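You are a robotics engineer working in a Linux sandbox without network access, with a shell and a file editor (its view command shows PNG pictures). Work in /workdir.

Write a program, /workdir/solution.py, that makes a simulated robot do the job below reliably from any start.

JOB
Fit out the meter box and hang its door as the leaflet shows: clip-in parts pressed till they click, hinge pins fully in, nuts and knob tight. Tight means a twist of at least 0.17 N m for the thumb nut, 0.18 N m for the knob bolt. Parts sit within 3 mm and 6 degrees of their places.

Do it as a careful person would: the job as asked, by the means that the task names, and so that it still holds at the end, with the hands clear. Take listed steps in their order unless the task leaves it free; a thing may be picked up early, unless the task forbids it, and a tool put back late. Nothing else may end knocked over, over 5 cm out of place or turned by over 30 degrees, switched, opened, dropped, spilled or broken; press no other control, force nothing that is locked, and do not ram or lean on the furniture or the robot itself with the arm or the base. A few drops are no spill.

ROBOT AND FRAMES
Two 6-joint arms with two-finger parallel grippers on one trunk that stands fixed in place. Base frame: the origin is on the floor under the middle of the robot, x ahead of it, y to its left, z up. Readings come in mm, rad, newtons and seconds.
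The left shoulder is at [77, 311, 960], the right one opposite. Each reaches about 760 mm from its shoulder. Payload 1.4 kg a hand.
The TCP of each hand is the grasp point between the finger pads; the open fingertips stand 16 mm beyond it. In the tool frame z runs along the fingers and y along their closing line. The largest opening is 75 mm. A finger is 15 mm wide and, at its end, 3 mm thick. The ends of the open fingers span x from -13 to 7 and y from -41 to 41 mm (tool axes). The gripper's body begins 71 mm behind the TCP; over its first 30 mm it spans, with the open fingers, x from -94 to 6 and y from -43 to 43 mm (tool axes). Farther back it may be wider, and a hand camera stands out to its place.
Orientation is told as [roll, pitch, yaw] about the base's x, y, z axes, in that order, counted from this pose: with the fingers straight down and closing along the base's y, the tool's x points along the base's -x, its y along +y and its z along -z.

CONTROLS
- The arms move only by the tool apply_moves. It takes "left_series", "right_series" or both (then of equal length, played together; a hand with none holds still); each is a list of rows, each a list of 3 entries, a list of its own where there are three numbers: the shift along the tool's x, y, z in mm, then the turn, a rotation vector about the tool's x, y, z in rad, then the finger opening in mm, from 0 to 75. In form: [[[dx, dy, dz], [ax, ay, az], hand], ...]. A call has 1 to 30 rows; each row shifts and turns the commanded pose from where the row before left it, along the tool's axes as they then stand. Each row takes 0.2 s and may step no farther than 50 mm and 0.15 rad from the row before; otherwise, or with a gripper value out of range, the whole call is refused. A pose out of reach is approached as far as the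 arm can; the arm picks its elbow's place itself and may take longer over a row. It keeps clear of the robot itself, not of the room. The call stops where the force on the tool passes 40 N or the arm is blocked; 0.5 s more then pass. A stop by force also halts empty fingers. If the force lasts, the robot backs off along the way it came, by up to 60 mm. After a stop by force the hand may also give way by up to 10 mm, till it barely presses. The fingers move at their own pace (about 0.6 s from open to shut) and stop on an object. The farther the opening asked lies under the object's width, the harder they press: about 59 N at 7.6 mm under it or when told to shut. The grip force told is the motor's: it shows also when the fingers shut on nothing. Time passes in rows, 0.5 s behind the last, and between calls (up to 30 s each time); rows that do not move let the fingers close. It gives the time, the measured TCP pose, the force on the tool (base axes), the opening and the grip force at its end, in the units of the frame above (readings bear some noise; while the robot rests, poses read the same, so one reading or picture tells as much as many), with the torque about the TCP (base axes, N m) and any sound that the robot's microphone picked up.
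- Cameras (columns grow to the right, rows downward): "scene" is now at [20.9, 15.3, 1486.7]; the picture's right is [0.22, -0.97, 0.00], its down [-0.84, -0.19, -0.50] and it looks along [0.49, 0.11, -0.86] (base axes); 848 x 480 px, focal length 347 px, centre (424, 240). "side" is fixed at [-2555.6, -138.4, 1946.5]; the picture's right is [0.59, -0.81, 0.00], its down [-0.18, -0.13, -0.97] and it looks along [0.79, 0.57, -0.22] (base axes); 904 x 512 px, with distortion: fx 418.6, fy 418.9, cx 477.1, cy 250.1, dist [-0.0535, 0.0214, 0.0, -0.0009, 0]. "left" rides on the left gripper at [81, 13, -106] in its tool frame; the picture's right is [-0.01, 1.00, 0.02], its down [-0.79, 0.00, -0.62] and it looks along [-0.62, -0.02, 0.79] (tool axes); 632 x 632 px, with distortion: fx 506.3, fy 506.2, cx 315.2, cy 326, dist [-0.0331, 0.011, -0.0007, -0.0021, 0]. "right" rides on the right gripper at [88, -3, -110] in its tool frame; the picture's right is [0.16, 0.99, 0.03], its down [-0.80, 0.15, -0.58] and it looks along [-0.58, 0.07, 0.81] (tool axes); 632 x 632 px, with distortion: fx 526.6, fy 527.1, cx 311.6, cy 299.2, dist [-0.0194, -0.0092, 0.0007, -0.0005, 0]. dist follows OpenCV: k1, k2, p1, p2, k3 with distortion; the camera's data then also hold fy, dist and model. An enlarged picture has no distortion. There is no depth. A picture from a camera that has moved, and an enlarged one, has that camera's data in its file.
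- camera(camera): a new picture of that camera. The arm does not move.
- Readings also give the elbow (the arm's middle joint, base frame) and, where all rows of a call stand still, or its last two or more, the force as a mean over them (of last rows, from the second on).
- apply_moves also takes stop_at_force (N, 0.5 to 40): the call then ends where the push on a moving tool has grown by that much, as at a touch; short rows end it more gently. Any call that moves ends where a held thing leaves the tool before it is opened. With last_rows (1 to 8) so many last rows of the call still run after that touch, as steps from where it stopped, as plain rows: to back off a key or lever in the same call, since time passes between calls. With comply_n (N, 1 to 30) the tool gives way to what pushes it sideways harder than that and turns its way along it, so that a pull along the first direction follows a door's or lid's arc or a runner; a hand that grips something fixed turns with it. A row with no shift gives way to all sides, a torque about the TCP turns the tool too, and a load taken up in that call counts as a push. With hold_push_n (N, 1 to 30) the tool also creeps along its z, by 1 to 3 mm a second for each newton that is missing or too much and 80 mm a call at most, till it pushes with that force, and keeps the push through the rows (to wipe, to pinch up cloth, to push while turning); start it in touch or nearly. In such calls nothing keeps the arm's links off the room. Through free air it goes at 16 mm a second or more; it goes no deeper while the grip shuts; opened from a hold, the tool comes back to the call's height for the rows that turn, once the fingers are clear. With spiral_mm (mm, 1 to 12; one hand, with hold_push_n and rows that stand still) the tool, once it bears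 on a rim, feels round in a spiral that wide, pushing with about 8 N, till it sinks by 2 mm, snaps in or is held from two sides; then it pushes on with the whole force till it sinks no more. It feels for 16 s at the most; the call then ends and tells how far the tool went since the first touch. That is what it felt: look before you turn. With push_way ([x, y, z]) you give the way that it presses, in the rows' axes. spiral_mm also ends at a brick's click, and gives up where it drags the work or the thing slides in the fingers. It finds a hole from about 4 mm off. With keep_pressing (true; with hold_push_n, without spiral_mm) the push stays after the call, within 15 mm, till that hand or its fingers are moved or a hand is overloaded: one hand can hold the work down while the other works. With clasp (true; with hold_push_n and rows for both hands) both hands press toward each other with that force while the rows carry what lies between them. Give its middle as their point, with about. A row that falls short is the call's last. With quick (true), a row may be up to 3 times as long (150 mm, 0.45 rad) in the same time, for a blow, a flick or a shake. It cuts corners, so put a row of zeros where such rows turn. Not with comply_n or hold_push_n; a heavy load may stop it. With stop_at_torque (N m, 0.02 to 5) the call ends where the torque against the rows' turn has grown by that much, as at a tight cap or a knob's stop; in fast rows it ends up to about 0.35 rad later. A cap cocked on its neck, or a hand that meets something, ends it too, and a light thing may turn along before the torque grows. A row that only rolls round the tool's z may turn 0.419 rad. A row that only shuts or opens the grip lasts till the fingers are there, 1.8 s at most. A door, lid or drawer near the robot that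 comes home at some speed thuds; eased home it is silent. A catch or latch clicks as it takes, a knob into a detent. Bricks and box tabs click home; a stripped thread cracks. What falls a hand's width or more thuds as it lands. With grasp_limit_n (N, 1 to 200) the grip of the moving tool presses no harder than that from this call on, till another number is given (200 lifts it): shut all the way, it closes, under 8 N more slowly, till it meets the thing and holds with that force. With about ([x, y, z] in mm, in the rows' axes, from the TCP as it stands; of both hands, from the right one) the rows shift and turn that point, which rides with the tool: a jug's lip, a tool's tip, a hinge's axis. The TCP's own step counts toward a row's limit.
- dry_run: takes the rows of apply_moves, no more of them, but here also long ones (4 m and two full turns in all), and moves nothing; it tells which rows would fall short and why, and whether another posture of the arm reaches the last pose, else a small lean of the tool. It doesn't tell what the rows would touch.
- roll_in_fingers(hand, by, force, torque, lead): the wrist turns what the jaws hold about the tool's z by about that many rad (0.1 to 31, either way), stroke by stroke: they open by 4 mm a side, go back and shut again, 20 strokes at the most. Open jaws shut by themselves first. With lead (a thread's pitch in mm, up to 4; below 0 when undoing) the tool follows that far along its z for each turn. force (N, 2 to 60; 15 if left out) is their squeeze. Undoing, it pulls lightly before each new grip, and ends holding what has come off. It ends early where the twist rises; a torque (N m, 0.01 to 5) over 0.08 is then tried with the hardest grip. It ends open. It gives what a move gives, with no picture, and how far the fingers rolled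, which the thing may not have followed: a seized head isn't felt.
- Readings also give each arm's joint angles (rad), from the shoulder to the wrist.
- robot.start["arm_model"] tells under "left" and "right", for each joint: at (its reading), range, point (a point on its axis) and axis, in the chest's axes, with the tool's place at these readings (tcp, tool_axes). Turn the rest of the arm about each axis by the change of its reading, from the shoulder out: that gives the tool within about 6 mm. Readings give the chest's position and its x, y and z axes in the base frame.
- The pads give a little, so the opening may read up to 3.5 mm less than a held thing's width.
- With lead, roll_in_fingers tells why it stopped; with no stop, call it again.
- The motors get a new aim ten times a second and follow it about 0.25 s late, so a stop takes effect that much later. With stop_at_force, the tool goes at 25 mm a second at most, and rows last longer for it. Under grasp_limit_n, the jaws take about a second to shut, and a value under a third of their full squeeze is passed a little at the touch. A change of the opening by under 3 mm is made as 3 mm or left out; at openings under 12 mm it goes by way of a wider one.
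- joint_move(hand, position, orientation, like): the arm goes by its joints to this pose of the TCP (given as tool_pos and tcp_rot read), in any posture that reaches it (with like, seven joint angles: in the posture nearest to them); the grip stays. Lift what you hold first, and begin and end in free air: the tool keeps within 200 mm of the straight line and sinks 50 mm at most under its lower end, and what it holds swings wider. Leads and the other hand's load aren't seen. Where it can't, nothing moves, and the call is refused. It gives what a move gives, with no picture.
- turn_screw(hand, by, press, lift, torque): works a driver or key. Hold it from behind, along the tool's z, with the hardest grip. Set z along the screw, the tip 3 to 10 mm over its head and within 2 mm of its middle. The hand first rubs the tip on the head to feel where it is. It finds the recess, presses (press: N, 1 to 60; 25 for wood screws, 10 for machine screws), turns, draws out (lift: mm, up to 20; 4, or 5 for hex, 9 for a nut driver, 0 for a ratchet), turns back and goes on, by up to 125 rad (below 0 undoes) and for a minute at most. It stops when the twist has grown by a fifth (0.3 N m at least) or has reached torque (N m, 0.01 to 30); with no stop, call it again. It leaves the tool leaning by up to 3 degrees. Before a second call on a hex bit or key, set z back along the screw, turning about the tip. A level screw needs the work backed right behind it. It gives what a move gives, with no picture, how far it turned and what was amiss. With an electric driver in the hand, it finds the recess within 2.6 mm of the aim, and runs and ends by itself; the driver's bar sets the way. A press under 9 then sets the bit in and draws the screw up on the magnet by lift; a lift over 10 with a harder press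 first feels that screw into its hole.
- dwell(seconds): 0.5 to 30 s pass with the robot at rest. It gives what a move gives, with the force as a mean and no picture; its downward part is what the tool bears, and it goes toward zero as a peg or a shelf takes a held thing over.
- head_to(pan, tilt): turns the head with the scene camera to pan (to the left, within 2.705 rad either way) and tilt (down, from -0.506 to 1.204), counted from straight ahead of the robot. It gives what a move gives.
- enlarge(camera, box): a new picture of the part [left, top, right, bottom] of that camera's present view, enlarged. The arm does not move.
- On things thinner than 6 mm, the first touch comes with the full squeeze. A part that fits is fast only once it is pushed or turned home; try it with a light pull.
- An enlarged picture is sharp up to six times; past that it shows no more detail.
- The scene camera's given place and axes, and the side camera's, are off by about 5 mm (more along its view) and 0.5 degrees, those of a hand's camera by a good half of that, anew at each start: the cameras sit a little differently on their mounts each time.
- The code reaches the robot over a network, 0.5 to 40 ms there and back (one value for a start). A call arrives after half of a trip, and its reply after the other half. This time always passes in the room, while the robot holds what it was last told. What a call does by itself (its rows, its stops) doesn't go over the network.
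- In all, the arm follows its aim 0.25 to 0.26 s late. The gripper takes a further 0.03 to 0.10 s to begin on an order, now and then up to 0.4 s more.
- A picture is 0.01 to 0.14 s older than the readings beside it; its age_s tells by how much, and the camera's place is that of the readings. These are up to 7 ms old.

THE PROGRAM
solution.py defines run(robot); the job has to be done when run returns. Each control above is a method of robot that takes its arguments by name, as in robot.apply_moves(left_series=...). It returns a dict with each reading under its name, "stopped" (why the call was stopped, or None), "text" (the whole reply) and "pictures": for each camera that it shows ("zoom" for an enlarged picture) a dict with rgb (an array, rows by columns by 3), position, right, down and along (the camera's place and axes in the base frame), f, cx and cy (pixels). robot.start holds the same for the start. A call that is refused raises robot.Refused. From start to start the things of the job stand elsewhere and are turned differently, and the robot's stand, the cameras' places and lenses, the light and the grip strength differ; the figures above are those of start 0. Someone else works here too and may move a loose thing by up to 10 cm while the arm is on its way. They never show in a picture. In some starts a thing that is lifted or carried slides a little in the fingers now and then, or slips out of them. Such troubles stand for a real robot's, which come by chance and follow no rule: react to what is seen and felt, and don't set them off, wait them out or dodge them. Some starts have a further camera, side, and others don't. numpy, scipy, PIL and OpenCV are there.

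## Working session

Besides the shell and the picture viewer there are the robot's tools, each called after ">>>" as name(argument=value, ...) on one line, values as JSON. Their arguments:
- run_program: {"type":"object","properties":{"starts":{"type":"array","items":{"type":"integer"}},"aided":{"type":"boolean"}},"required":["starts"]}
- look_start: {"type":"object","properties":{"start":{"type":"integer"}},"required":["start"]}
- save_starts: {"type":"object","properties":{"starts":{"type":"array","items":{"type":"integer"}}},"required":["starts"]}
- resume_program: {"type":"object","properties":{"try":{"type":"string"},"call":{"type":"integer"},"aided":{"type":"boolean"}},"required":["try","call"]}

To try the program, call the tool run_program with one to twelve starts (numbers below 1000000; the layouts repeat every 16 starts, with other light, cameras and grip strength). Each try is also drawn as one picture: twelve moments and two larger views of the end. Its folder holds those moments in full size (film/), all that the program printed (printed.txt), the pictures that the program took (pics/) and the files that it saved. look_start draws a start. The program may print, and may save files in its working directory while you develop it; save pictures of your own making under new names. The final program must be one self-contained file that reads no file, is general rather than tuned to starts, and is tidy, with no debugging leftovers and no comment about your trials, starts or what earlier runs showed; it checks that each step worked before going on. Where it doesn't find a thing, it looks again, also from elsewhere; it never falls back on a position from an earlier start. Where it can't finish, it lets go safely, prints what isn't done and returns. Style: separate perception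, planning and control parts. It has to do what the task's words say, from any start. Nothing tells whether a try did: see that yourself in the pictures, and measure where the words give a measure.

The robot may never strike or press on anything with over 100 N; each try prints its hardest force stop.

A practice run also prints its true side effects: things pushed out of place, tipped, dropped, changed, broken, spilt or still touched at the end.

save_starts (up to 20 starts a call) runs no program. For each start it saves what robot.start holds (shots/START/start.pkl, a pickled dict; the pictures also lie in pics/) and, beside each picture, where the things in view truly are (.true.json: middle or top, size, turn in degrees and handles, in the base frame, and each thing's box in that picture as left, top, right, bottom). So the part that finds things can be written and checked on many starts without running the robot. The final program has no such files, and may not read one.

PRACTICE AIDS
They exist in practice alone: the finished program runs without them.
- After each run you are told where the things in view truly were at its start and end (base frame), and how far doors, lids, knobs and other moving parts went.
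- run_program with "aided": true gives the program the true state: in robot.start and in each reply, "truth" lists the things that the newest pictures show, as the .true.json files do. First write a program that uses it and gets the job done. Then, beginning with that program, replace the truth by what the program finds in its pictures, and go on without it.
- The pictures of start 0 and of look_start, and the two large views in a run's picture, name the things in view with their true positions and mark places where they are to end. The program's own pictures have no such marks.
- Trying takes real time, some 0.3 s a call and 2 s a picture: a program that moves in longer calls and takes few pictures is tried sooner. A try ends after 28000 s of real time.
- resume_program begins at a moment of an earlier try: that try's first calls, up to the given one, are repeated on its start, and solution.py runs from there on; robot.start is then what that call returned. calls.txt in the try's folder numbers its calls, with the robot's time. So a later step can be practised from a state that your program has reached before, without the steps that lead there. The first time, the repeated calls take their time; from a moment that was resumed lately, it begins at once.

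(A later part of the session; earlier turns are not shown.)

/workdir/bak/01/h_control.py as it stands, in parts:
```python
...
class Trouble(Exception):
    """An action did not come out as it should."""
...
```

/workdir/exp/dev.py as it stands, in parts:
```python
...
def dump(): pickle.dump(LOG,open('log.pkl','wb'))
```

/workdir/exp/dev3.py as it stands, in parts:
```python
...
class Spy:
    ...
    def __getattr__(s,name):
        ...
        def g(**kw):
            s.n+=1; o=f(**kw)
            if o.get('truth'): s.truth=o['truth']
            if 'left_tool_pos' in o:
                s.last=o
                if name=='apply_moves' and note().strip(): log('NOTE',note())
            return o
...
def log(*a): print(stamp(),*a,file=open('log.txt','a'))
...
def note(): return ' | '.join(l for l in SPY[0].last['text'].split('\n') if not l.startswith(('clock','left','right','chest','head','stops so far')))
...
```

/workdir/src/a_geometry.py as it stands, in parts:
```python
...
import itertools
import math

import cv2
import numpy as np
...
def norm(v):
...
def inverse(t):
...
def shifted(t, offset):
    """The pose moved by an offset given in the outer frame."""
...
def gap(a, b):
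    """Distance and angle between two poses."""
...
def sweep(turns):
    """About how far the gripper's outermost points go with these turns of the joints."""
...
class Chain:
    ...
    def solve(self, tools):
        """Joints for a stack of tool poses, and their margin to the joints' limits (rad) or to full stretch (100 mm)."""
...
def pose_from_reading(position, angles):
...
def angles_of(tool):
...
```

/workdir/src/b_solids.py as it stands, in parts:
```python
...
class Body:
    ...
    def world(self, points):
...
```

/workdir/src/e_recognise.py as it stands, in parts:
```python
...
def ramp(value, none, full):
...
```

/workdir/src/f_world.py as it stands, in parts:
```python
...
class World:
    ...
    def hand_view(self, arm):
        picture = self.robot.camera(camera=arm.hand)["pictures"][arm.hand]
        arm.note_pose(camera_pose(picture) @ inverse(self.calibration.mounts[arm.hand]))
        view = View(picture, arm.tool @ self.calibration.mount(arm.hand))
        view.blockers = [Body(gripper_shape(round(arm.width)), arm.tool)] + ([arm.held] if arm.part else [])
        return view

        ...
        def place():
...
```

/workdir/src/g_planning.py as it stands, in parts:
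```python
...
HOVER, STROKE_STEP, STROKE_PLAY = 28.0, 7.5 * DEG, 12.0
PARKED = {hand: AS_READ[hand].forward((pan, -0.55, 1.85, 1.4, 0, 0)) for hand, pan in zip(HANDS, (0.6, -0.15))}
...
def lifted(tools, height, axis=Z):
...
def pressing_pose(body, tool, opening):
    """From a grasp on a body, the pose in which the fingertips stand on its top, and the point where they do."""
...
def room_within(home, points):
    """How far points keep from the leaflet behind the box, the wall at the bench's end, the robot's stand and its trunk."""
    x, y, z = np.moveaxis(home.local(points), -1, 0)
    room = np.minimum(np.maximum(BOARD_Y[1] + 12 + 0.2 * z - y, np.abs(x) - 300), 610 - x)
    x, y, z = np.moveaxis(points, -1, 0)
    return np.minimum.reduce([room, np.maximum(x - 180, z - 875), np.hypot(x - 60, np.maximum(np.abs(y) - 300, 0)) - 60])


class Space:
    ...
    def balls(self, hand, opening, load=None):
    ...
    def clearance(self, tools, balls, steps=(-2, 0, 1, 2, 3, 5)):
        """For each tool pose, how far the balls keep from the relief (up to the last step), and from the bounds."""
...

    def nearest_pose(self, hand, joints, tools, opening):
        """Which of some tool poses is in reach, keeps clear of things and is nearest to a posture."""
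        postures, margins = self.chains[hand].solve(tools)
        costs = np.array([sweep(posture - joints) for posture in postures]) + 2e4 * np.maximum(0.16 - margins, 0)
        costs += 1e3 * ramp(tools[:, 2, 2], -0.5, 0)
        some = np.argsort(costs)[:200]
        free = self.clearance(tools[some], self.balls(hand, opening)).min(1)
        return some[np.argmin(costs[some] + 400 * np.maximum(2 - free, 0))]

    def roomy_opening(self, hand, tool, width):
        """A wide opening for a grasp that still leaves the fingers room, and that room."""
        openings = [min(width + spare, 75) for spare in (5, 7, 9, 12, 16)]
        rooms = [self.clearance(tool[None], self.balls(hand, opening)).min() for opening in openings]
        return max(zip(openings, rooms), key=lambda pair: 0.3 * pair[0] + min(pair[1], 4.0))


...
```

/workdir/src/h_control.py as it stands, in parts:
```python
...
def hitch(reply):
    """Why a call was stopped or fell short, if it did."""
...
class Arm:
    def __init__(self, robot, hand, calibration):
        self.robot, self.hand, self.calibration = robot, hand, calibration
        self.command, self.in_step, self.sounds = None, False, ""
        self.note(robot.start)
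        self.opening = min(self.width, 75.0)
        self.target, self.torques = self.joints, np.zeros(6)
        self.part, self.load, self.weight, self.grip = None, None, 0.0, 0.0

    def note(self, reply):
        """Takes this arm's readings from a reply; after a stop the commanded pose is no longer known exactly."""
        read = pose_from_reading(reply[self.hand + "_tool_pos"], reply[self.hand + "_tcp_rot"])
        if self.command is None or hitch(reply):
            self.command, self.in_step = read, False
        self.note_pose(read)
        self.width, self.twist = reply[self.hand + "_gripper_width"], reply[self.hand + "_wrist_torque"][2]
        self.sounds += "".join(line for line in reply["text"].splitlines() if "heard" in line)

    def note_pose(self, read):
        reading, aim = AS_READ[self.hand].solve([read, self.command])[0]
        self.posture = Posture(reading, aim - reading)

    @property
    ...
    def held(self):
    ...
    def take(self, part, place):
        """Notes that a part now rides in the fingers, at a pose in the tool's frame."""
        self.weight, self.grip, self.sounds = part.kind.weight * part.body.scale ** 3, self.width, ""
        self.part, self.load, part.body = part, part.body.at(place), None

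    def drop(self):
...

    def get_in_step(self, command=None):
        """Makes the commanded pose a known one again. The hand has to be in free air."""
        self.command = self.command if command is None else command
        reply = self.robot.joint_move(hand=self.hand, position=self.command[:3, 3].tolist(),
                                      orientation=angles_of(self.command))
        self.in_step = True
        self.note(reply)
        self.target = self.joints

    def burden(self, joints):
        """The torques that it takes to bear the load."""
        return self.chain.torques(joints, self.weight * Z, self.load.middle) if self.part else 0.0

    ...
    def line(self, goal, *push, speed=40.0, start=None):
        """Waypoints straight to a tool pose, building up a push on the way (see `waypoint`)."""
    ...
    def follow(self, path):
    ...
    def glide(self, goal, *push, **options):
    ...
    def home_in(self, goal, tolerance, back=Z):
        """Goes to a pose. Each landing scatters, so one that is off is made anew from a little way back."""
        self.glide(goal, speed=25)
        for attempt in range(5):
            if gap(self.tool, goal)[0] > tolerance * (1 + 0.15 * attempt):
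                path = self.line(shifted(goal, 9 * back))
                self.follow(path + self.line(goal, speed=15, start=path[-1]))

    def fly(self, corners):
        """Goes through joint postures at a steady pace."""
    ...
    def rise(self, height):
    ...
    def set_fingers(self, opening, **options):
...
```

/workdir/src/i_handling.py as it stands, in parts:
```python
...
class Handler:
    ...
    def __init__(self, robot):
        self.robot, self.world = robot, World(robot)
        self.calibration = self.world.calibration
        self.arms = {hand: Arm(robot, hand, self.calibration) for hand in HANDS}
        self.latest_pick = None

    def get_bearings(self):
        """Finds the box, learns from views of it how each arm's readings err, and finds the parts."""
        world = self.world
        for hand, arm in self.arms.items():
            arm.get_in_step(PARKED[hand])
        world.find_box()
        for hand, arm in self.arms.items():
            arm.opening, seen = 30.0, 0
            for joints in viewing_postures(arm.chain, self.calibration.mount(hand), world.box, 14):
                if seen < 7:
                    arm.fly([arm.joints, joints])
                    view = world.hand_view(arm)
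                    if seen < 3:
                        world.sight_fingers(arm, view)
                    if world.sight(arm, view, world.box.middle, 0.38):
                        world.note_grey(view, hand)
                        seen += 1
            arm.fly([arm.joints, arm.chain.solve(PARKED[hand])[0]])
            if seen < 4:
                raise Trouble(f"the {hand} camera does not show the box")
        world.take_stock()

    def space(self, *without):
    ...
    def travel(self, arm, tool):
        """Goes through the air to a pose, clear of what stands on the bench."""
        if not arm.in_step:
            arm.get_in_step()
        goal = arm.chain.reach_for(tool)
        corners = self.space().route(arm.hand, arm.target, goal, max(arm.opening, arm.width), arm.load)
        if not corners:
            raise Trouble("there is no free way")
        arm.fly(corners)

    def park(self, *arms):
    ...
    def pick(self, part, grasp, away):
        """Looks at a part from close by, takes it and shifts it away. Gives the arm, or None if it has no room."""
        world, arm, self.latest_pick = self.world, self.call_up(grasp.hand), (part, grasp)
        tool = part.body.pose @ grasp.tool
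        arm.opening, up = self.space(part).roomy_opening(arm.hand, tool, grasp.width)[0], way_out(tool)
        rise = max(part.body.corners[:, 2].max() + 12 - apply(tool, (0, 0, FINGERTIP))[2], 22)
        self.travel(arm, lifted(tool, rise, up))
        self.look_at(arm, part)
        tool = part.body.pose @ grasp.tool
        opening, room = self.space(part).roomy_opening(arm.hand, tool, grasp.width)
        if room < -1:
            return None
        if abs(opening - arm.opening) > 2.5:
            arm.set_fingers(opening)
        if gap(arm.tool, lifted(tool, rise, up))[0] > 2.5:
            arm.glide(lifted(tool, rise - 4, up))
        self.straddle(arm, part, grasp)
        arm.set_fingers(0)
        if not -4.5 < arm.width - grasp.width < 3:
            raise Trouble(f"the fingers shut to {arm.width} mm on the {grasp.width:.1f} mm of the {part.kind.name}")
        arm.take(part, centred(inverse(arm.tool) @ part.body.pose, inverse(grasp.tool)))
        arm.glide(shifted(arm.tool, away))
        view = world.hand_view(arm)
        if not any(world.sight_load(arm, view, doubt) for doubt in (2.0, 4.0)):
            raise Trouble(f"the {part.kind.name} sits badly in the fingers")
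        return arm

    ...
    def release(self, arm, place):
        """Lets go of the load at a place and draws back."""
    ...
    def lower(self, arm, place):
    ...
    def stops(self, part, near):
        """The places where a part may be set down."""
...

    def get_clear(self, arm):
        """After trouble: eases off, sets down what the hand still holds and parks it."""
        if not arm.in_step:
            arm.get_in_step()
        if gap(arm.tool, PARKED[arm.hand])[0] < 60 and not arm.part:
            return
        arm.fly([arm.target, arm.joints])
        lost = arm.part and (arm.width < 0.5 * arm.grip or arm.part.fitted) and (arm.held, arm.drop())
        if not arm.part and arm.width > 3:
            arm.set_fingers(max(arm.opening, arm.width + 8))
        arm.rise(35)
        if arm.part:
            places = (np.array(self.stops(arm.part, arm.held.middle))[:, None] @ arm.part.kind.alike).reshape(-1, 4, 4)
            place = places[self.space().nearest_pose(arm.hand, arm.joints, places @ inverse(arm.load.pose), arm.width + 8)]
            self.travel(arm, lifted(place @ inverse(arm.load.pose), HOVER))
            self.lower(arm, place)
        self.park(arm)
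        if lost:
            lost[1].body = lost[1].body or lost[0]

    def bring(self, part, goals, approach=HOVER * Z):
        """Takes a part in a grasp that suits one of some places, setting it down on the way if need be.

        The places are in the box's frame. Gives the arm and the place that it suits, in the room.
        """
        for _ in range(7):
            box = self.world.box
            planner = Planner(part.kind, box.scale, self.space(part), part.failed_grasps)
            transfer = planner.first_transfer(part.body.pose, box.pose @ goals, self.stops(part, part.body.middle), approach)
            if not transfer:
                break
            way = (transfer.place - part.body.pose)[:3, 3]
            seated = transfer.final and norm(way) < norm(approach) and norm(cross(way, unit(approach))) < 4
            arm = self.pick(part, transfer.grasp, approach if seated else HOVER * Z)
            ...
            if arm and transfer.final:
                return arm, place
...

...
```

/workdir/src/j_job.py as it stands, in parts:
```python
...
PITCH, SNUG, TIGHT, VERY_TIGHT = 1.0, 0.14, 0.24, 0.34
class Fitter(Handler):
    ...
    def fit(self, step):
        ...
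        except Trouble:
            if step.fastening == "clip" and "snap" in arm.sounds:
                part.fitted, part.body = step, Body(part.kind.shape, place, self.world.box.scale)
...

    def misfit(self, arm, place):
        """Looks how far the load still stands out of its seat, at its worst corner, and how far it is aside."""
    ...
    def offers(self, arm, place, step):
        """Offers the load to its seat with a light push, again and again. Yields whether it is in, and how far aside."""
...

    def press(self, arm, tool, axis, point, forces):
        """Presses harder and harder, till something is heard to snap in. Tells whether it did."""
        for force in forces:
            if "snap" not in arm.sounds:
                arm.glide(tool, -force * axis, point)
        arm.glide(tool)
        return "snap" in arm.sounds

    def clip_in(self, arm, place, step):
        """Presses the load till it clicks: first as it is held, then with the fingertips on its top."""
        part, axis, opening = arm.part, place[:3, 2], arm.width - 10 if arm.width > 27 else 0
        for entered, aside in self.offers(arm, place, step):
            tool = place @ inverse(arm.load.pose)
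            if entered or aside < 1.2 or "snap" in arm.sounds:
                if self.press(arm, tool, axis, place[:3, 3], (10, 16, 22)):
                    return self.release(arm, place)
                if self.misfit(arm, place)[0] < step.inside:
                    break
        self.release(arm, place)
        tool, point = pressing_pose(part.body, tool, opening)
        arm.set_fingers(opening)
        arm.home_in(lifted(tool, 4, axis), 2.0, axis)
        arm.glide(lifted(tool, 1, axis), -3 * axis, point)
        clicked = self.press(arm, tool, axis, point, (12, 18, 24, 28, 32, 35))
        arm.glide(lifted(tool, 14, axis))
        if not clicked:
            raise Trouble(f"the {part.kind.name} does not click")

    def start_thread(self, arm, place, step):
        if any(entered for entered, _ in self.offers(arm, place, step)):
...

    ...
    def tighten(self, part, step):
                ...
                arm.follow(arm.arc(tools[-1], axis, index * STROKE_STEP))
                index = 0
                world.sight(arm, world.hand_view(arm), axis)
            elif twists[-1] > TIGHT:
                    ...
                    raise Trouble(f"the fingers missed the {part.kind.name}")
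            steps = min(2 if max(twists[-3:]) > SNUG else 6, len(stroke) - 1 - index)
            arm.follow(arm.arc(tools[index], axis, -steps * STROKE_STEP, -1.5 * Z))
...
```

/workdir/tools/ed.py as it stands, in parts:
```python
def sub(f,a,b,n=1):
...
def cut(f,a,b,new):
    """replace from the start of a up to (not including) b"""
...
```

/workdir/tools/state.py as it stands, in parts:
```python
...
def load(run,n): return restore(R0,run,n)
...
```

```bash
cd /workdir/tools && cat > /tmp/p1.py <<'EOF'
from ed import *
f='src/h_control.py'
sub(f,'''        self.command, self.in_step, self.sounds = None, False, ""
''','''        self.command, self.calls, self.clicked = None, 0, False
''')
cut(f,'''    def note(self, reply):''','''    def note_pose''','''    def note(self, reply):
        """Takes this arm's readings from a reply; after a stop the commanded pose is no longer known."""
        read = pose_from_reading(reply[self.hand + "_tool_pos"], reply[self.hand + "_tcp_rot"])
        self.calls += 1
        if self.command is None or hitch(reply):
            self.command, self.calls = read, math.inf
        self.note_pose(read)
        self.width, self.twist = reply[self.hand + "_gripper_width"], reply[self.hand + "_wrist_torque"][2]
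        self.angles = list(reply[self.hand + "_joint angles"])
        for sound in re.findall(r"\\b(?:snap|pop)\\b", " ".join(re.findall("heard.*", reply["text"]))):
            self.clicked = sound == "snap"

''')
sub(f,'''self.weight, self.grip, self.sounds = part.kind.weight * part.body.scale ** 3, self.width, ""''','''self.weight, self.grip, self.clicked = part.kind.weight * part.body.scale ** 3, self.width, False''')
cut(f,'''    def get_in_step''','''    def burden''','''    def get_in_step(self, calls):
        """Sets the commanded pose anew, as its reckoning drifts, if more than so many calls have passed. Needs free air."""
        if self.calls > calls:
            reply = self.robot.joint_move(hand=self.hand, position=self.command[:3, 3].tolist(),
                                          orientation=angles_of(self.command), like=self.angles)
            self.calls = 0
            self.note(reply)
            self.target, self.torques = self.joints, np.zeros(6)

''')
cut(f,'''        self.glide(goal, speed=25)
        for attempt''','''    def fly''','''        aim = goal
        self.glide(aim, speed=25)
        for attempt in range(5):
            miss = (self.tool - goal)[:3, 3]
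            if norm(miss) > tolerance * (1 + 0.15 * attempt):
                aim = shifted(aim, -miss.clip(-4, 4) / (attempt + 1.7))
                path = self.line(shifted(aim, 9 * back))
                self.follow(path + self.line(aim, speed=15, start=path[-1]))

''')
sub('src/a_geometry.py','import math\n','import math\nimport re\n')
f='src/i_handling.py'
sub(f,'''            arm.get_in_step(PARKED[hand])
''','''            arm.command = PARKED[hand]
            arm.get_in_step(0)
''')
sub(f,'''        if not arm.in_step:
            arm.get_in_step()
        goal =''','''        arm.get_in_step(200 if arm.part else 12)
        goal =''')
sub(f,'''        if room < -1:
            return None
''','''        if room < -1:
            part.failed_grasps.append(grasp)
            return None
''')
cut(f,'''    def get_clear''','''    def bring''','''    def get_clear(self, arm):
        """After trouble: eases off, sets down what the hand still holds and parks it."""
        arm.get_in_step(200)
        part, last_seen = arm.part, arm.part and arm.held
        if gap(arm.tool, PARKED[arm.hand])[0] < 60 and not part:
            return
        arm.fly([arm.target, arm.joints])
        if part and (arm.width < 0.5 * arm.grip or part.fitted):
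            arm.drop()
        if not arm.part and arm.width > 3:
            arm.set_fingers(max(arm.opening, arm.width + 8))
        arm.rise(35)
        if arm.part:
            self.set_aside(arm)
        self.park(arm)
        if part and not part.body:
            part.body = last_seen

    def set_aside(self, arm):
        """Sets the load down at some place within easy reach, not the same one each time."""
        places = (np.array(self.stops(arm.part, arm.held.middle))[:, None] @ arm.part.kind.alike).reshape(-1, 4, 4)
        tools = places @ inverse(arm.load.pose)
        costs = self.space().pose_costs(arm.hand, arm.joints, tools, arm.width + 8)
        best = np.argmin(costs + self.random.uniform(0, 300, len(costs)))
        self.travel(arm, lifted(tools[best], HOVER))
        self.lower(arm, places[best])

''')
sub(f,'''        self.latest_pick = None
''','''        self.latest_pick, self.random = None, np.random.default_rng(0)
''')
f='src/g_planning.py'
cut(f,'''    def nearest_pose''','''    def roomy_opening''','''    def pose_costs(self, hand, joints, tools, opening):
        """For each tool pose, a cost: the way from a posture, and more if it is hard to reach, leans or is cramped."""
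        postures, margins = self.chains[hand].solve(tools)
        costs = np.array([sweep(posture - joints) for posture in postures]) + 2e4 * np.maximum(0.16 - margins, 0)
        costs += 1e3 * ramp(tools[:, 2, 2], -0.5, 0)
        free, some = np.full(len(tools), -np.inf), np.argsort(costs)[:200]
        free[some] = self.clearance(tools[some], self.balls(hand, opening)).min(1)
        return costs + 400 * np.maximum(2 - free, 0)

''')
sub(f,'''    return np.minimum.reduce([room, np.maximum(x - 180, z - 875), np.hypot(x - 60, np.maximum(np.abs(y) - 300, 0)) - 60])
''','''    stand = np.minimum(np.maximum(x - 180, z - 875), np.maximum(x - 232, z - 785))
    return np.minimum.reduce([room, stand, np.hypot(x - 60, np.maximum(np.abs(y) - 300, 0)) - 60])
''')
f='src/j_job.py'
sub(f,'''step.fastening == "clip" and "snap" in arm.sounds''','''step.fastening == "clip" and arm.clicked''')
cut(f,'''    def press(self''','''    def start_thread''','''    def press(self, arm, tool, axis, point, forces):
        """Presses harder and harder, till something is heard to snap in, and eases off to a light push."""
        for force in forces:
            if not arm.clicked:
                arm.glide(tool, -force * axis, point)
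        arm.glide(tool, -6 * axis, point)

    def clip_in(self, arm, place, step):
        """Presses the load till it clicks: first as it is held, then with the fingertips on its top."""
        part, axis, opening = arm.part, place[:3, 2], arm.width - 10 if arm.width > 27 else 0
        for entered, aside in self.offers(arm, place, step):
            tool = place @ inverse(arm.load.pose)
            if entered or aside < 1.2 or arm.clicked:
                self.press(arm, tool, axis, place[:3, 3], (10, 16, 22))
                if arm.clicked or self.misfit(arm, place)[0] < step.inside:
                    break
        self.release(arm, place)
        if not arm.clicked:
            tool, point = pressing_pose(part.body, tool, opening)
            arm.set_fingers(opening)
            arm.home_in(lifted(tool, 4, axis), 2.0, axis)
            arm.glide(lifted(tool, 1, axis), -3 * axis, point)
            self.press(arm, tool, axis, point, (12, 18, 24, 28, 32, 35))
            arm.glide(lifted(tool, 14, axis))
        if not arm.clicked:
            raise Trouble(f"the {part.kind.name} does not click")

''')
sub(f,'''                index = 0
                world.sight''','''                arm.get_in_step(12)
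                index = 0
                world.sight''')
sub(f,'''steps = min(2 if max(twists[-3:]) > SNUG else 6, len(stroke) - 1 - index)''','''steps = min(2 if max(twists[-3:]) > SNUG else 6 if height < 1.5 * PITCH else 12, len(stroke) - 1 - index)''')
EOF
python3 -c "import sys; sys.path.insert(0,'.'); exec(open('/tmp/p1.py').read())"; cd ..; grep -n "sounds\|in_step" src/*.py exp/dev3.py; grep -h "heard" runs/03[5-7]*/log.txt | sed 's/.*NOTE//' | sort | uniq -c | sort -rn | head -20; grep -n "BOARD_[XY]\b\|BENCH_" src/c_models.py | head
```

```text
src/h_control.py:73:    def get_in_step(self, calls):
src/i_handling.py:21:            arm.get_in_step(0)
src/i_handling.py:46:        arm.get_in_step(200 if arm.part else 12)
src/i_handling.py:171:        arm.get_in_step(200)
src/j_job.py:204:                arm.get_in_step(12)
     56  heard: snap
      2  heard: pop
8:BENCH_TOP, BOARD_TOP, FLOOR, RAIL_TOP, RIM = -25.8, -11.7, 2.3, 7.8, 59.9
9:BOARD_X, BOARD_Y, BENCH_HALF, BENCH_FRONT = (-459.6, 459.6), (-195.2, 154.4), 575.0, -231.0
34:    items = [block(BOARD_X, BOARD_Y, (BENCH_TOP, BOARD_TOP), "wood")]
130:    void = home.world(rectangle(3000, (BENCH_FRONT - 800, BENCH_FRONT - 45), BENCH_TOP))
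```

```bash
cd /workdir/tools && cat > /tmp/p1.py <<'EOF'
from ed import *
f='src/h_control.py'
sub(f,'''        for sound in re.findall(''','''        self.listen(reply)

    def listen(self, reply):
        """A clip-in part snaps as it goes home, and pops if it comes out again."""
        for sound in re.findall(''')
sub(f,'''    def get_in_step(self, calls):
        """Sets the commanded pose anew, as its reckoning drifts, if more than so many calls have passed. Needs free air."""
        if self.calls > calls:''','''    def get_in_step(self, only_if_lost=False):
        """Sets the commanded pose anew, in free air, if it is lost or its reckoning may have drifted."""
        if self.calls == math.inf or self.calls > 12 and not only_if_lost:''')
f='src/i_handling.py'
sub(f,'arm.get_in_step(0)','arm.get_in_step()')
sub(f,'arm.get_in_step(200 if arm.part else 12)','arm.get_in_step(only_if_lost=bool(arm.part))')
sub(f,'arm.get_in_step(200)','arm.get_in_step(only_if_lost=True)')
sub('src/j_job.py','arm.get_in_step(12)','arm.get_in_step()')
sub('src/f_world.py','''        picture = self.robot.camera(camera=arm.hand)["pictures"][arm.hand]
''','''        reply = self.robot.camera(camera=arm.hand)
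        picture = reply["pictures"][arm.hand]
        arm.listen(reply)
''')
sub('exp/dev3.py',"""            if o.get('truth'): s.truth=o['truth']
""","""            if o.get('truth'): s.truth=o['truth']; pickle.dump((s.n,s.truth),open('truth.pkl','ab'))
            if name in('camera','joint_move') and 'heard' in o['text']: log('NOTE',name,re.findall('heard.*',o['text']))
""")
EOF
python3 -c "import sys; sys.path.insert(0,'.'); exec(open('/tmp/p1.py').read())"; export OMP_NUM_THREADS=1; nproc; timeout 500 python3 d_plan.py 2>&1 | tail -20 | cut -c1-220; cd ..; ./mk.sh dev3.py
```

```text
1
 0 x 470 y  73 gr:L7>8 nu:L23>23 | gr:L7>8 gr:L0>0 gr:L0>0 bo:R30>30 nu:L8>8(l135@0) nu:R7>8(r150@8) ca:R0>0R30>60 ca:R0>0R30>60 ca:R0>0R52>38R23>23 li:R22>23 sw:R15>75L8>8 me:R0>0L30>30 co:R30>30 do:L7>8 pi:L38>40 pi:L3
 1 x 471 y -67 ca:L45>45 ca:R22>68 gr:R0>0 gr:R22>23 nu:R7>8 | gr:R0>0 gr:R0>0 gr:L0>0 bo:R23>23 nu:L7>8(l142@8) nu:R8>8(r142@0) ca:R15>15 ca:R0>0R30>60 ca:R30>30 li:R0>0 sw:R30>30 me:R15>15 co:R22>23 do:L30>30 pi:L38>47
 2 x 470 y 100 gr:L28>15 gr:L22>23L52>38 gr:R15>15 nu:L15>15 | gr:L8>8 gr:L0>0 gr:L0>0 bo:R15>15L15>15 nu:L0>0(l128@0) nu:L1>0(l150@15) ca:R37>38 ca:R30>60 ca:R7>8R52>38R30>30 li:R23>23 sw:R52>38L38>38 me:L23>23 co:R37>3
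 3 x 502 y 134 gr:L15>15 gr:R7>8 nu:R7>8 | gr:L0>0 gr:L0>0 gr:R0>0L15>15 bo:R22>23L0>0 nu:L7>8(l120@0) nu:L30>30(l90@8) ca:R22>23R38>52 ca:R30>60 ca:R23>68L23>23 li:L0>0 sw:R15>15L30>30 me:L15>15 co:L22>23 do:L22>23 pi:L
 4 x 485 y -26 wi:L0>0 ca:R32>0R45>45 gr:R60>30 gr:L28>0 | gr:L0>0 gr:R0>0 gr:L0>0 bo:R23>23 nu:L0>0(l142@8) nu:R8>8(r135@0) ca:R23>23 ca:R0>0R38>52 ca:R22>23 li:R0>0 sw:R22>68L23>23 me:R23>23 co:R23>23 do:L30>30 pi:L45>
 5 x 471 y  99 wi:L27>8 gr:R31>15 nu:L27>30 | gr:L0>0 gr:L0>0 gr:R0>0L0>0 bo:R22>23L15>15 nu:L0>0(l135@0) nu:L0>0(r135@15) ca:R30>30R23>68L23>23 ca:L30>30 ca:R30>30 li:R22>23 sw:R0>0L23>23 me:R0>0L30>30 co:R38>38 do:L8>8
 6 x 508 y  47 ca:R52>38 ca:R71>23 gr:L0>0 nu:R15>15 nu:L53>38 | gr:L0>0 gr:L8>8 gr:L0>0 bo:R22>23L30>30 nu:L8>8(l105@0) nu:R15>15(r82@15) ca:R38>38 ca:R30>30 ca:R0>0R52>38R30>30 li:R23>23 sw:R45>45R0>0L38>38 me:L30>30 c
 7 x 470 y  -5 wi:L10>15 co:R18>8 ca:R14>45 gr:R0>0 nu:L15>15 | gr:L0>0 gr:R0>0 gr:L0>0 bo:R23>23 nu:L8>8(l135@0) nu:R8>8(r142@0) ca:R23>23 ca:R0>0R30>60 ca:R7>8R30>60R15>15 li:R0>0 sw:R0>0R38>52L15>15 me:R30>30 co:R15>1
 8 x 470 y 130 gr:L25>23 | gr:L0>0 gr:L0>0 gr:L0>0 bo:R0>0L0>0 nu:L0>0(l120@0) nu:L0>0(l82@0) ca:L15>15 ca:L23>23 ca:R3>0R45>45R30>30 li:R0>0L23>23 sw:R43>45L30>30 me:L15>15 co:L30>30 do:L15>15 pi:L15>21 pi:L8>60 bo:L0>0
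 9 x 470 y 140 me:L0>0 gr:L22>23 nu:R30>60L23>23R52>38 | gr:L0>0 gr:L0>0 gr:L0>0 bo:R30>30L8>8 nu:L7>8(l128@0) nu:L8>8(l82@0) ca:L30>60L15>15 ca:R30>60 ca:R22>68L15>15 li:R30>30 sw:R15>75L23>23 me:L0>0 co:R0>0L30>30 do:L
10 x 514 y  70 ca:R24>68 gr:L22>23 gr:R75>15R37>52 nu:R53>38 | gr:L0>0 gr:L30>30 gr:L0>0 bo:R0>0L23>23 nu:L6>8(l135@0) nu:R23>23(l90@23) ca:L30>30 ca:R15>15L45>45L30>30 ca:R30>30 li:R30>30 sw:R30>30L15>15 me:R0>0L38>38 c
11 x 471 y 158 ca:L47>45 ca:R22>23R52>38 gr:L7>8 gr:L22>23L52>38 nu:R15>15 | gr:L8>8 gr:L0>0 gr:L0>0 bo:R38>38L8>8 nu:L8>8(l128@0) nu:L23>23(l165@15) ca:L15>15 ca:L15>15 ca:R38>38 li:L30>30 sw:R0>0R38>52L30>30 me:L15>15 
12 x 470 y 172 ca:R0>0R45>45 gr:L0>0 nu:L22>23 nu:L7>8 | gr:L0>0 gr:L0>0 gr:L0>0 bo:R37>38L8>8 nu:L8>8(l120@0) nu:L8>8(l82@0) ca:L15>15 ca:R30>60 ca:R22>68L15>15 li:L30>30 sw:R0>0R38>52L23>23 me:L15>15 co:R0>0L30>30 do:L
13 x 492 y 150 ca:R23>68 nu:R7>8 nu:L7>8 | gr:L15>15 gr:L0>0 gr:L0>0 bo:R23>23L0>0 nu:L8>8(l120@0) nu:R23>23(l90@8) ca:R0>0R30>60 ca:L23>23 ca:R0>0R45>45R38>38 li:L30>30 sw:R45>45R0>0L23>23 me:L0>0 co:R0>0L23>23 do:L8>8 
14 x 514 y -25 gr:L30>30 nu:L22>23 nu:R30>30 | gr:L0>0 gr:R0>0 gr:L0>0 bo:R22>23 nu:L0>0(l142@15) nu:R0>0(r142@8) ca:R30>60 ca:R30>60 ca:R7>8R45>45R23>23 li:R15>15 sw:R37>52L30>30 me:R8>8R30>30 co:R30>30 do:L30>30 pi:L47
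15 x 470 y  70 nu:R30>30 | gr:L0>0 gr:L0>0 gr:L0>0 bo:R30>30 nu:L0>0(l128@0) nu:R7>8(r150@8) ca:R23>23R30>60 ca:R30>60 ca:R0>0R52>38R23>23 li:R22>23 sw:R0>0R38>52L8>8 me:L37>38 co:R30>30 do:L8>8 pi:L23>27 pi:L30>30R15>61
```

>>> run_program(starts=[18,19,22,23], aided=true)

```text
start 18: the program ran to its end; ended at 2311 s after 1410 calls; force stops 0; side effects: none; picture: runs/039_start18/film.png
truly, at the start (base frame, mm): fuse board middle [636.0, -176.0, 764.0], turned -89.0 degrees; case door middle [568.0, 402.0, 775.0], turned 91.0 degrees; hinge pin middle [383.0, 464.0, 776.0], turned 90.0 degrees; hinge pin middle [429.0, 466.0, 776.0], turned 90.0 degrees; cable grommet middle [352.0, 235.0, 750.0], turned -92.0 degrees; cable grommet middle [344.0, 182.0, 752.0], turned -85.0 degrees; earth grommet middle [354.0, 59.0, 748.0], turned -165.0 degrees; thumb nut middle [362.0, -36.0, 748.0], turned 102.0 degrees; thumb nut middle [391.0, -80.0, 762.0], turned -62.0 degrees; fuse carrier middle [526.0, -334.0, 761.0], turned 3.0 degrees; fuse carrier middle [420.0, -281.0, 761.0], turned -63.0 degrees; fuse carrier middle [474.0, -251.0, 769.0], turned 132.0 degrees; neutral link middle [430.0, -218.0, 764.0], turned 0.0 degrees; main switch middle [484.0, -302.0, 763.0], turned 38.0 degrees; electric meter middle [513.0, -98.0, 771.0], turned 176.0 degrees; sight window middle [367.0, 291.0, 761.0], turned 83.0 degrees
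truly, at the end (base frame, mm): case door middle [561.0, 110.0, 832.0], turned -87.0 degrees; hinge pin middle [669.0, -1.0, 825.0], turned -176.0 degrees; hinge pin middle [658.0, 233.0, 825.0], turned 14.0 degrees; electric meter middle [583.0, 141.0, 794.0], turned -87.0 degrees; sight window middle [598.0, 140.0, 829.0], turned 93.0 degrees; knob bolt middle [476.0, 107.0, 829.0], turned -82.0 degrees
[77 160s] TROUBLE a pose is out of reach
[249 407s] TROUBLE left hand out of reach, approached as far as the arm can: row 4 (row 4: the arm would meet the robot
[929 1592s] TROUBLE left hand out of reach, approached as far as the arm can: row 1 (row 1: the arm can't take that pose
[971 1639s] TROUBLE the fingers don't get round the electric meter
[1017 1690s] TROUBLE left hand out of reach, approached as far as the arm can: row 1 (row 1: the arm can't take that pose
[1337 2243s] TROUBLE left hand out of reach, approached as far as the arm can: row 1 (row 1: the arm can't take that pose
All parts are fitted.
[1410 2311s] home off [-7. -2.] 0.2 3163s real 106s cpu

start 19: the program ran to its end; ended at 2245 s after 1396 calls; force stops 1, the hardest at 40 N; side effects: meter parts board hangs over the edge; picture: runs/039_start19/film.png
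truly, at the start (base frame, mm): fuse board middle [699.0, -147.0, 755.0], turned 90.0 degrees; case door middle [702.0, 416.0, 766.0], turned 93.0 degrees; hinge pin middle [522.0, 494.0, 767.0], turned 89.0 degrees; hinge pin middle [567.0, 491.0, 767.0], turned 89.0 degrees; cable grommet middle [527.0, 287.0, 754.0], turned -99.0 degrees; cable grommet middle [452.0, 200.0, 740.0], turned 154.0 degrees; earth grommet middle [438.0, -44.0, 740.0], turned 29.0 degrees; thumb nut middle [496.0, 27.0, 754.0], turned 89.0 degrees; fuse carrier middle [482.0, 161.0, 753.0], turned -74.0 degrees; fuse carrier middle [454.0, -253.0, 753.0], turned 74.0 degrees; fuse carrier middle [484.0, -189.0, 753.0], turned -87.0 degrees; neutral link middle [508.0, -124.0, 755.0], turned 18.0 degrees; main switch middle [587.0, -238.0, 765.0], turned -84.0 degrees; electric meter middle [572.0, -51.0, 762.0], turned -81.0 degrees; terminal cover middle [462.0, -139.0, 754.0], turned 159.0 degrees; sight window middle [512.0, 351.0, 752.0], turned -127.0 degrees
truly, at the end (base frame, mm): fuse board middle [530.0, 135.0, 774.0], turned -91.0 degrees; case door middle [538.0, 396.0, 802.0], turned 134.0 degrees; hinge pin middle [355.0, 497.0, 767.0], turned 177.0 degrees; hinge pin middle [400.0, 496.0, 767.0], turned 177.0 degrees; cable grommet middle [442.0, 218.0, 762.0], turned -173.0 degrees; cable grommet middle [439.0, 52.0, 762.0], turned -176.0 degrees; earth grommet middle [441.0, 175.0, 762.0], turned -140.0 degrees; thumb nut middle [493.0, 48.0, 776.0], turned -129.0 degrees; thumb nut middle [496.0, 221.0, 776.0], turned 28.0 degrees; fuse carrier middle [553.0, 105.0, 788.0], turned -91.0 degrees; fuse carrier middle [552.0, 45.0, 788.0], turned -91.0 degrees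; fuse carrier middle [553.0, 75.0, 788.0], turned -91.0 degrees; neutral link middle [494.0, 100.0, 778.0], turned -91.0 degrees; main switch middle [555.0, 218.0, 787.0], turned -91.0 degrees; electric meter middle [532.0, 162.0, 785.0], turned -91.0 degrees; terminal cover middle [503.0, 162.0, 783.0], turned -90.0 degrees
[269 423s] TROUBLE stopped in row 30 (left hand): the held thing left the tool; the commanded pose is now the measured 
[304 467s] TROUBLE left hand out of reach, approached as far as the arm can: row 13 (row 13: the arm would meet the rob
[333 528s] TROUBLE stopped in row 6 (left hand): the force on the tool passed its limit at 40 N (the readings are from 
[684 1135s] TROUBLE right hand out of reach, approached as far as the arm can: row 1 (row 1: the arm can't take that pos
[774 1230s] TROUBLE the thumb nut does not enter its seat
[810 1268s] TROUBLE stopped in row 5 (left hand): the held thing left the tool; the commanded pose is now the measured o
[1327 2144s] TROUBLE stopped in row 22 (left hand): the held thing left the tool; the commanded pose is now the measured 
[1362 2192s] TROUBLE left hand out of reach, approached as far as the arm can: row 13 (row 13: the arm would meet the rob
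[1381 2245s] TROUBLE right hand out of reach, approached as far as the arm can: row 16 (row 16: the arm would meet the ro
[1388 2245s] TROUBLE it found no way there; nothing moved
Stopped because it found no way there; nothing moved. Not done: case door, hinge pin, hinge pin, knob bolt, sight window.
[1396 2245s] TROUBLE it found no way there; nothing moved
The board is not back in its place: it found no way there; nothing moved.

start 22: the program ran to its end; ended at 1984 s after 1150 calls; force stops 0; side effects: none; picture: runs/039_start22/film.png
truly, at the start (base frame, mm): fuse board middle [781.0, -334.0, 770.0], turned 148.0 degrees; case door middle [680.0, 341.0, 781.0], turned 82.0 degrees; hinge pin middle [501.0, 402.0, 782.0], turned 93.0 degrees; hinge pin middle [546.0, 402.0, 782.0], turned 93.0 degrees; cable grommet middle [451.0, 69.0, 755.0], turned 175.0 degrees; cable grommet middle [541.0, 214.0, 769.0], turned 115.0 degrees; earth grommet middle [490.0, 220.0, 769.0], turned -126.0 degrees; thumb nut middle [464.0, -130.0, 757.0], turned -89.0 degrees; fuse carrier middle [498.0, -391.0, 763.0], turned -90.0 degrees; fuse carrier middle [480.0, -317.0, 768.0], turned 172.0 degrees; fuse carrier middle [487.0, -240.0, 768.0], turned 71.0 degrees; neutral link middle [535.0, -356.0, 770.0], turned -80.0 degrees; main switch middle [624.0, -339.0, 770.0], turned 2.0 degrees; electric meter middle [516.0, -181.0, 777.0], turned -101.0 degrees; terminal cover middle [549.0, -289.0, 769.0], turned 39.0 degrees; sight window middle [497.0, 159.0, 768.0], turned -174.0 degrees
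truly, at the end (base frame, mm): fuse board middle [684.0, 63.0, 789.0], turned -88.0 degrees; case door middle [673.0, 356.0, 781.0], turned 83.0 degrees; hinge pin middle [493.0, 412.0, 782.0], turned -179.0 degrees; thumb nut middle [647.0, 147.0, 791.0], turned -104.0 degrees; thumb nut middle [653.0, -23.0, 791.0], turned -40.0 degrees; fuse carrier middle [710.0, 5.0, 803.0], turned 91.0 degrees; fuse carrier middle [708.0, 35.0, 803.0], turned 91.0 degrees; fuse carrier middle [517.0, 291.0, 768.0], turned -155.0 degrees; neutral link middle [545.0, -345.0, 770.0], turned -78.0 degrees; main switch middle [635.0, -325.0, 770.0], turned 4.0 degrees; electric meter middle [525.0, -173.0, 777.0], turned -97.0 degrees; terminal cover middle [558.0, -277.0, 769.0], turned 41.0 degrees; sight window middle [494.0, 169.0, 768.0], turned -173.0 degrees; knob bolt middle [517.0, 357.0, 788.0], turned -88.0 degrees
[53 117s] TROUBLE the fingers shut to 37.4 mm on the 27.8 mm of the fuse carrier
[89 175s] NO ROOM fuse carrier
[91 177s] NO ROOM fuse carrier
[93 179s] NO ROOM fuse carrier
[813 1486s] TROUBLE right hand out of reach, approached as far as the arm can: row 2 (row 2: the arm would meet the robo
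[852 1540s] TROUBLE right hand out of reach, approached as far as the arm can: row 4 (row 4: the arm would meet the robo
[888 1589s] TROUBLE right hand out of reach, approached as far as the arm can: row 2 (row 2: the arm would meet the robo
[927 1644s] TROUBLE right hand out of reach, approached as far as the arm can: row 4 (row 4: the arm would meet the robo
[963 1694s] TROUBLE right hand out of reach, approached as far as the arm can: row 2 (row 2: the arm would meet the robo
[1002 1749s] TROUBLE right hand out of reach, approached as far as the arm can: row 4 (row 4: the arm would meet the robo
[1069 1861s] TROUBLE the fuse carrier is no longer where it was
[1070 1864s] TROUBLE right hand out of reach, approached as far as the arm can: row 2 (row 2: the arm would meet the robo
[1070 1864s] TROUBLE right hand out of reach, approached as far as the arm can: row 2 (row 2: the arm would meet the robo
Stopped because right hand out of reach, approached as far as the arm can: row 2 (row 2: the arm would meet the robot's body; short by 4.0 mm and 0.0 rad). Not done: fuse carrier, neutral link, main switch, electric meter, terminal cover, case door, hinge pin, hinge pin, knob bolt, sight window.
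[1150 1983s] home off [-16.   1.] 1.4 2659s real 95s cpu

start 23: the program ran to its end; ended at 8 s after 26 calls; force stops 0; side effects: none; picture: runs/039_start23/film.png
truly, at the start (base frame, mm): fuse board middle [627.0, -325.0, 758.0], turned 88.0 degrees; case door middle [648.0, 264.0, 769.0], turned 86.0 degrees; hinge pin middle [459.0, 351.0, 769.0], turned 89.0 degrees; hinge pin middle [504.0, 348.0, 769.0], turned 89.0 degrees; cable grommet middle [372.0, -140.0, 743.0], turned -104.0 degrees; cable grommet middle [414.0, -117.0, 757.0], turned -53.0 degrees; earth grommet middle [472.0, 174.0, 757.0], turned -38.0 degrees; thumb nut middle [448.0, -71.0, 756.0], turned -175.0 degrees; thumb nut middle [396.0, 48.0, 742.0], turned -10.0 degrees; fuse carrier middle [434.0, -454.0, 747.0], turned -42.0 degrees; fuse carrier middle [401.0, -272.0, 755.0], turned 14.0 degrees; fuse carrier middle [486.0, -315.0, 755.0], turned 168.0 degrees; neutral link middle [439.0, -335.0, 758.0], turned 159.0 degrees; main switch middle [460.0, -393.0, 757.0], turned 4.0 degrees; electric meter middle [504.0, -218.0, 765.0], turned -168.0 degrees; terminal cover middle [369.0, -403.0, 752.0], turned -2.0 degrees
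truly, at the end (base frame, mm): fuse board middle [627.0, -325.0, 758.0], turned 88.0 degrees; case door middle [648.0, 264.0, 769.0], turned 86.0 degrees; hinge pin middle [459.0, 351.0, 769.0], turned 89.0 degrees; hinge pin middle [504.0, 348.0, 769.0], turned 89.0 degrees; cable grommet middle [372.0, -140.0, 743.0], turned -104.0 degrees; cable grommet middle [414.0, -117.0, 757.0], turned -53.0 degrees; earth grommet middle [472.0, 174.0, 757.0], turned -38.0 degrees; thumb nut middle [448.0, -71.0, 756.0], turned -175.0 degrees; thumb nut middle [396.0, 48.0, 742.0], turned -10.0 degrees; fuse carrier middle [434.0, -454.0, 747.0], turned -42.0 degrees; fuse carrier middle [401.0, -272.0, 755.0], turned 14.0 degrees; fuse carrier middle [486.0, -315.0, 755.0], turned 168.0 degrees; neutral link middle [439.0, -335.0, 758.0], turned 159.0 degrees; main switch middle [460.0, -393.0, 757.0], turned 4.0 degrees; electric meter middle [504.0, -218.0, 765.0], turned -168.0 degrees; terminal cover middle [369.0, -403.0, 752.0], turned -2.0 degrees
[26 8s] TROUBLE the box was not found
Stopped because the box was not found. Not done: cable grommet, cable grommet, earth grommet, fuse board, thumb nut, thumb nut, fuse carrier, fuse carrier, fuse carrier, neutral link, main switch, electric meter, terminal cover, case door, hinge pin, hinge pin, knob bolt, sight window.
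```

```bash
cd /workdir && mkdir -p bak/35 && cp src/*.py exp/dev3.py bak/35/; for s in 18 19 22; do echo == $s; grep -h -A1 "TROUBLE" runs/039_start$s/log.txt | grep -v "^--" | cut -c1-260; done
```

```text
== 18
[77 160s] TROUBLE a pose is out of reach
[77 160s]  run:2618 run:2535 draw_near:2365 persist:2340 secure:2377 put_on_board:2255 put:2158 lower:2151 line:1962 waypoint:1957 
[249 407s] TROUBLE left hand out of reach, approached as far as the arm can: row 4 (row 4: the arm would meet the robot
[249 407s] 's body; short by 6.0 mm and 0.0 rad) <module>:75 run:2618 run:2535 draw_near:2368 persist:2340 slide_jig:2264 shove:2295 fly:1998 drive:2010 play:2024 
[929 1592s] TROUBLE left hand out of reach, approached as far as the arm can: row 1 (row 1: the arm can't take that pose
[929 1592s]  from this posture; short by 0.0 mm and 0.105 rad) <module>:75 run:2618 run:2537 persist:2340 carry_out:2380 fit:2402 clip_in:2451 release:2144 set_fingers:2005 play:2024 
[971 1639s] TROUBLE the fingers don't get round the electric meter
[971 1639s]  run:2618 run:2537 persist:2340 carry_out:2380 fit:2400 fetch:2392 bring:2233 pick:2107 straddle:2128 
[1017 1690s] TROUBLE left hand out of reach, approached as far as the arm can: row 1 (row 1: the arm can't take that pose
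[1017 1690s]  from this posture; short by 0.0 mm and 0.07 rad) <module>:75 run:2618 run:2537 persist:2340 carry_out:2380 fit:2402 clip_in:2451 release:2144 set_fingers:2005 play:2024 
[1337 2243s] TROUBLE left hand out of reach, approached as far as the arm can: row 1 (row 1: the arm can't take that pose
[1337 2243s]  from this posture; short by 0.0 mm and 0.087 rad) <module>:75 run:2618 run:2537 persist:2340 carry_out:2380 fit:2402 clip_in:2451 release:2144 set_fingers:2005 play:2024 
== 19
[269 423s] TROUBLE stopped in row 30 (left hand): the held thing left the tool; the commanded pose is now the measured 
[269 423s] one persist:2340 carry_out:2380 fit:2402 clip_in:2445 offers:2424 hover:2132 travel:2075 fly:1998 drive:2010 play:2024 
[304 467s] TROUBLE left hand out of reach, approached as far as the arm can: row 13 (row 13: the arm would meet the rob
[304 467s] ot's body; short by 11.0 mm and 0.087 rad) <module>:75 run:2618 run:2537 persist:2339 recover:2351 look_round:2357 search:2181 travel:2075 fly:1998 drive:2010 play:2024 
[333 528s] TROUBLE stopped in row 6 (left hand): the force on the tool passed its limit at 40 N (the readings are from 
[333 528s] after the stop); the commanded pose is now the measured one carry_out:2380 fit:2400 fetch:2392 bring:2238 put:2158 lower:2152 follow:1976 drive:2010 play:2024 
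[684 1135s] TROUBLE right hand out of reach, approached as far as the arm can: row 1 (row 1: the arm can't take that pos
[684 1135s] e from this posture; short by 0.0 mm and 0.07 rad) <module>:75 run:2618 run:2537 persist:2340 carry_out:2380 fit:2402 start_thread:2464 release:2144 set_fingers:2005 play:2024 
[774 1230s] TROUBLE the thumb nut does not enter its seat
[774 1230s]  _run_code:88 <module>:75 run:2618 run:2537 persist:2340 carry_out:2380 fit:2402 start_thread:2463 <genexpr>:2463 offers:2433 
[810 1268s] TROUBLE stopped in row 5 (left hand): the held thing left the tool; the commanded pose is now the measured o
[810 1268s] ne fit:2400 fetch:2392 bring:2233 pick:2112 glide:1979 follow:1976 drive:2010 play:2024 
[1327 2144s] TROUBLE stopped in row 22 (left hand): the held thing left the tool; the commanded pose is now the measured 
[1327 2144s] one persist:2340 carry_out:2380 fit:2402 bed_down:2469 offers:2424 hover:2132 travel:2075 fly:1998 drive:2010 play:2024 
[1362 2192s] TROUBLE left hand out of reach, approached as far as the arm can: row 13 (row 13: the arm would meet the rob
[1362 2192s] ot's body; short by 12.0 mm and 0.087 rad) <module>:75 run:2618 run:2537 persist:2339 recover:2351 look_round:2357 search:2181 travel:2075 fly:1998 drive:2010 play:2024 
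[1381 2245s] TROUBLE right hand out of reach, approached as far as the arm can: row 16 (row 16: the arm would meet the ro
[1381 2245s] bot's body; short by 8.0 mm and 0.07 rad) <module>:75 run:2618 run:2537 persist:2339 recover:2351 look_round:2357 search:2181 travel:2075 fly:1998 drive:2010 play:2024 
[1388 2245s] TROUBLE it found no way there; nothing moved
[1388 2245s]  _run_module_as_main:203 _run_code:88 <module>:75 run:2618 run:2537 persist:2343 
[1396 2245s] TROUBLE it found no way there; nothing moved
[1396 2245s]  _run_module_as_main:203 _run_code:88 <module>:75 run:2618 run:2544 clear_up:2386 persist:2343 
== 22
[53 117s] TROUBLE the fingers shut to 37.4 mm on the 27.8 mm of the fuse carrier
[53 117s]  <module>:75 run:2618 run:2535 draw_near:2365 persist:2340 secure:2377 put_on_board:2255 bring:2233 pick:2110 
[813 1486s] TROUBLE right hand out of reach, approached as far as the arm can: row 2 (row 2: the arm would meet the robo
[813 1486s] t's body; short by 6.0 mm and 0.0 rad) carry_out:2380 fit:2400 fetch:2392 bring:2238 put:2158 lower:2152 follow:1976 drive:2010 play:2024 
[852 1540s] TROUBLE right hand out of reach, approached as far as the arm can: row 4 (row 4: the arm would meet the robo
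[852 1540s] t's body; short by 4.0 mm and 0.0 rad) carry_out:2380 fit:2400 fetch:2392 bring:2238 put:2158 lower:2152 follow:1976 drive:2010 play:2024 
[888 1589s] TROUBLE right hand out of reach, approached as far as the arm can: row 2 (row 2: the arm would meet the robo
[888 1589s] t's body; short by 6.0 mm and 0.0 rad) carry_out:2380 fit:2400 fetch:2392 bring:2238 put:2158 lower:2152 follow:1976 drive:2010 play:2024 
[927 1644s] TROUBLE right hand out of reach, approached as far as the arm can: row 4 (row 4: the arm would meet the robo
[927 1644s] t's body; short by 5.0 mm and 0.0 rad) carry_out:2380 fit:2400 fetch:2392 bring:2238 put:2158 lower:2152 follow:1976 drive:2010 play:2024 
[963 1694s] TROUBLE right hand out of reach, approached as far as the arm can: row 2 (row 2: the arm would meet the robo
[963 1694s] t's body; short by 7.0 mm and 0.0 rad) carry_out:2380 fit:2400 fetch:2392 bring:2238 put:2158 lower:2152 follow:1976 drive:2010 play:2024 
[1002 1749s] TROUBLE right hand out of reach, approached as far as the arm can: row 4 (row 4: the arm would meet the robo
[1002 1749s] t's body; short by 5.0 mm and 0.0 rad) carry_out:2380 fit:2400 fetch:2392 bring:2238 put:2158 lower:2152 follow:1976 drive:2010 play:2024 
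[1069 1861s] TROUBLE the fuse carrier is no longer where it was
[1069 1861s]  run:2618 run:2537 persist:2340 carry_out:2380 fit:2400 fetch:2392 bring:2233 pick:2097 look_at:2168 
[1070 1864s] TROUBLE right hand out of reach, approached as far as the arm can: row 2 (row 2: the arm would meet the robo
[1070 1864s] t's body; short by 4.0 mm and 0.0 rad) _run_module_as_main:203 _run_code:88 <module>:75 run:2618 run:2537 persist:2339 recover:2350 get_clear:2199 fly:1998 drive:2010 play:2024 
[1070 1864s] TROUBLE right hand out of reach, approached as far as the arm can: row 2 (row 2: the arm would meet the robo
[1070 1864s] t's body; short by 4.0 mm and 0.0 rad) _run_module_as_main:203 _run_code:88 <module>:75 run:2618 run:2537 persist:2343 
```

```bash
cd /workdir && ls runs/039_start23 runs/039_start23/pics | head -70; cat runs/039_start23/calls.txt | head -12
```

```text
runs/039_start23:
calls.txt
film
film.png
log.txt
pics
printed.txt
solution.py
truth.pkl

runs/039_start23/pics:
000_left.json
000_left.png
000_right.json
000_right.png
000_scene.json
000_scene.png
004_scene.json
004_scene.png
005_zoom.json
005_zoom.png
006_zoom.json
006_zoom.png
007_zoom.json
007_zoom.png
008_zoom.json
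008_zoom.png
009_zoom.json
009_zoom.png
010_zoom.json
010_zoom.png
012_scene.json
012_scene.png
013_zoom.json
013_zoom.png
014_zoom.json
014_zoom.png
015_zoom.json
015_zoom.png
016_zoom.json
016_zoom.png
017_zoom.json
017_zoom.png
018_zoom.json
018_zoom.png
020_scene.json
020_scene.png
021_zoom.json
021_zoom.png
022_zoom.json
022_zoom.png
023_zoom.json
023_zoom.png
024_zoom.json
024_zoom.png
025_zoom.json
025_zoom.png
026_zoom.json
026_zoom.png
1 1.2 s joint_move
2 2.4 s joint_move
3 3.5 s head_to
4 3.5 s camera
5 3.9 s enlarge
6 3.9 s enlarge
7 3.9 s enlarge
8 4.0 s enlarge
9 4.0 s enlarge
10 4.1 s enlarge
11 5.5 s head_to
12 5.6 s camera
```

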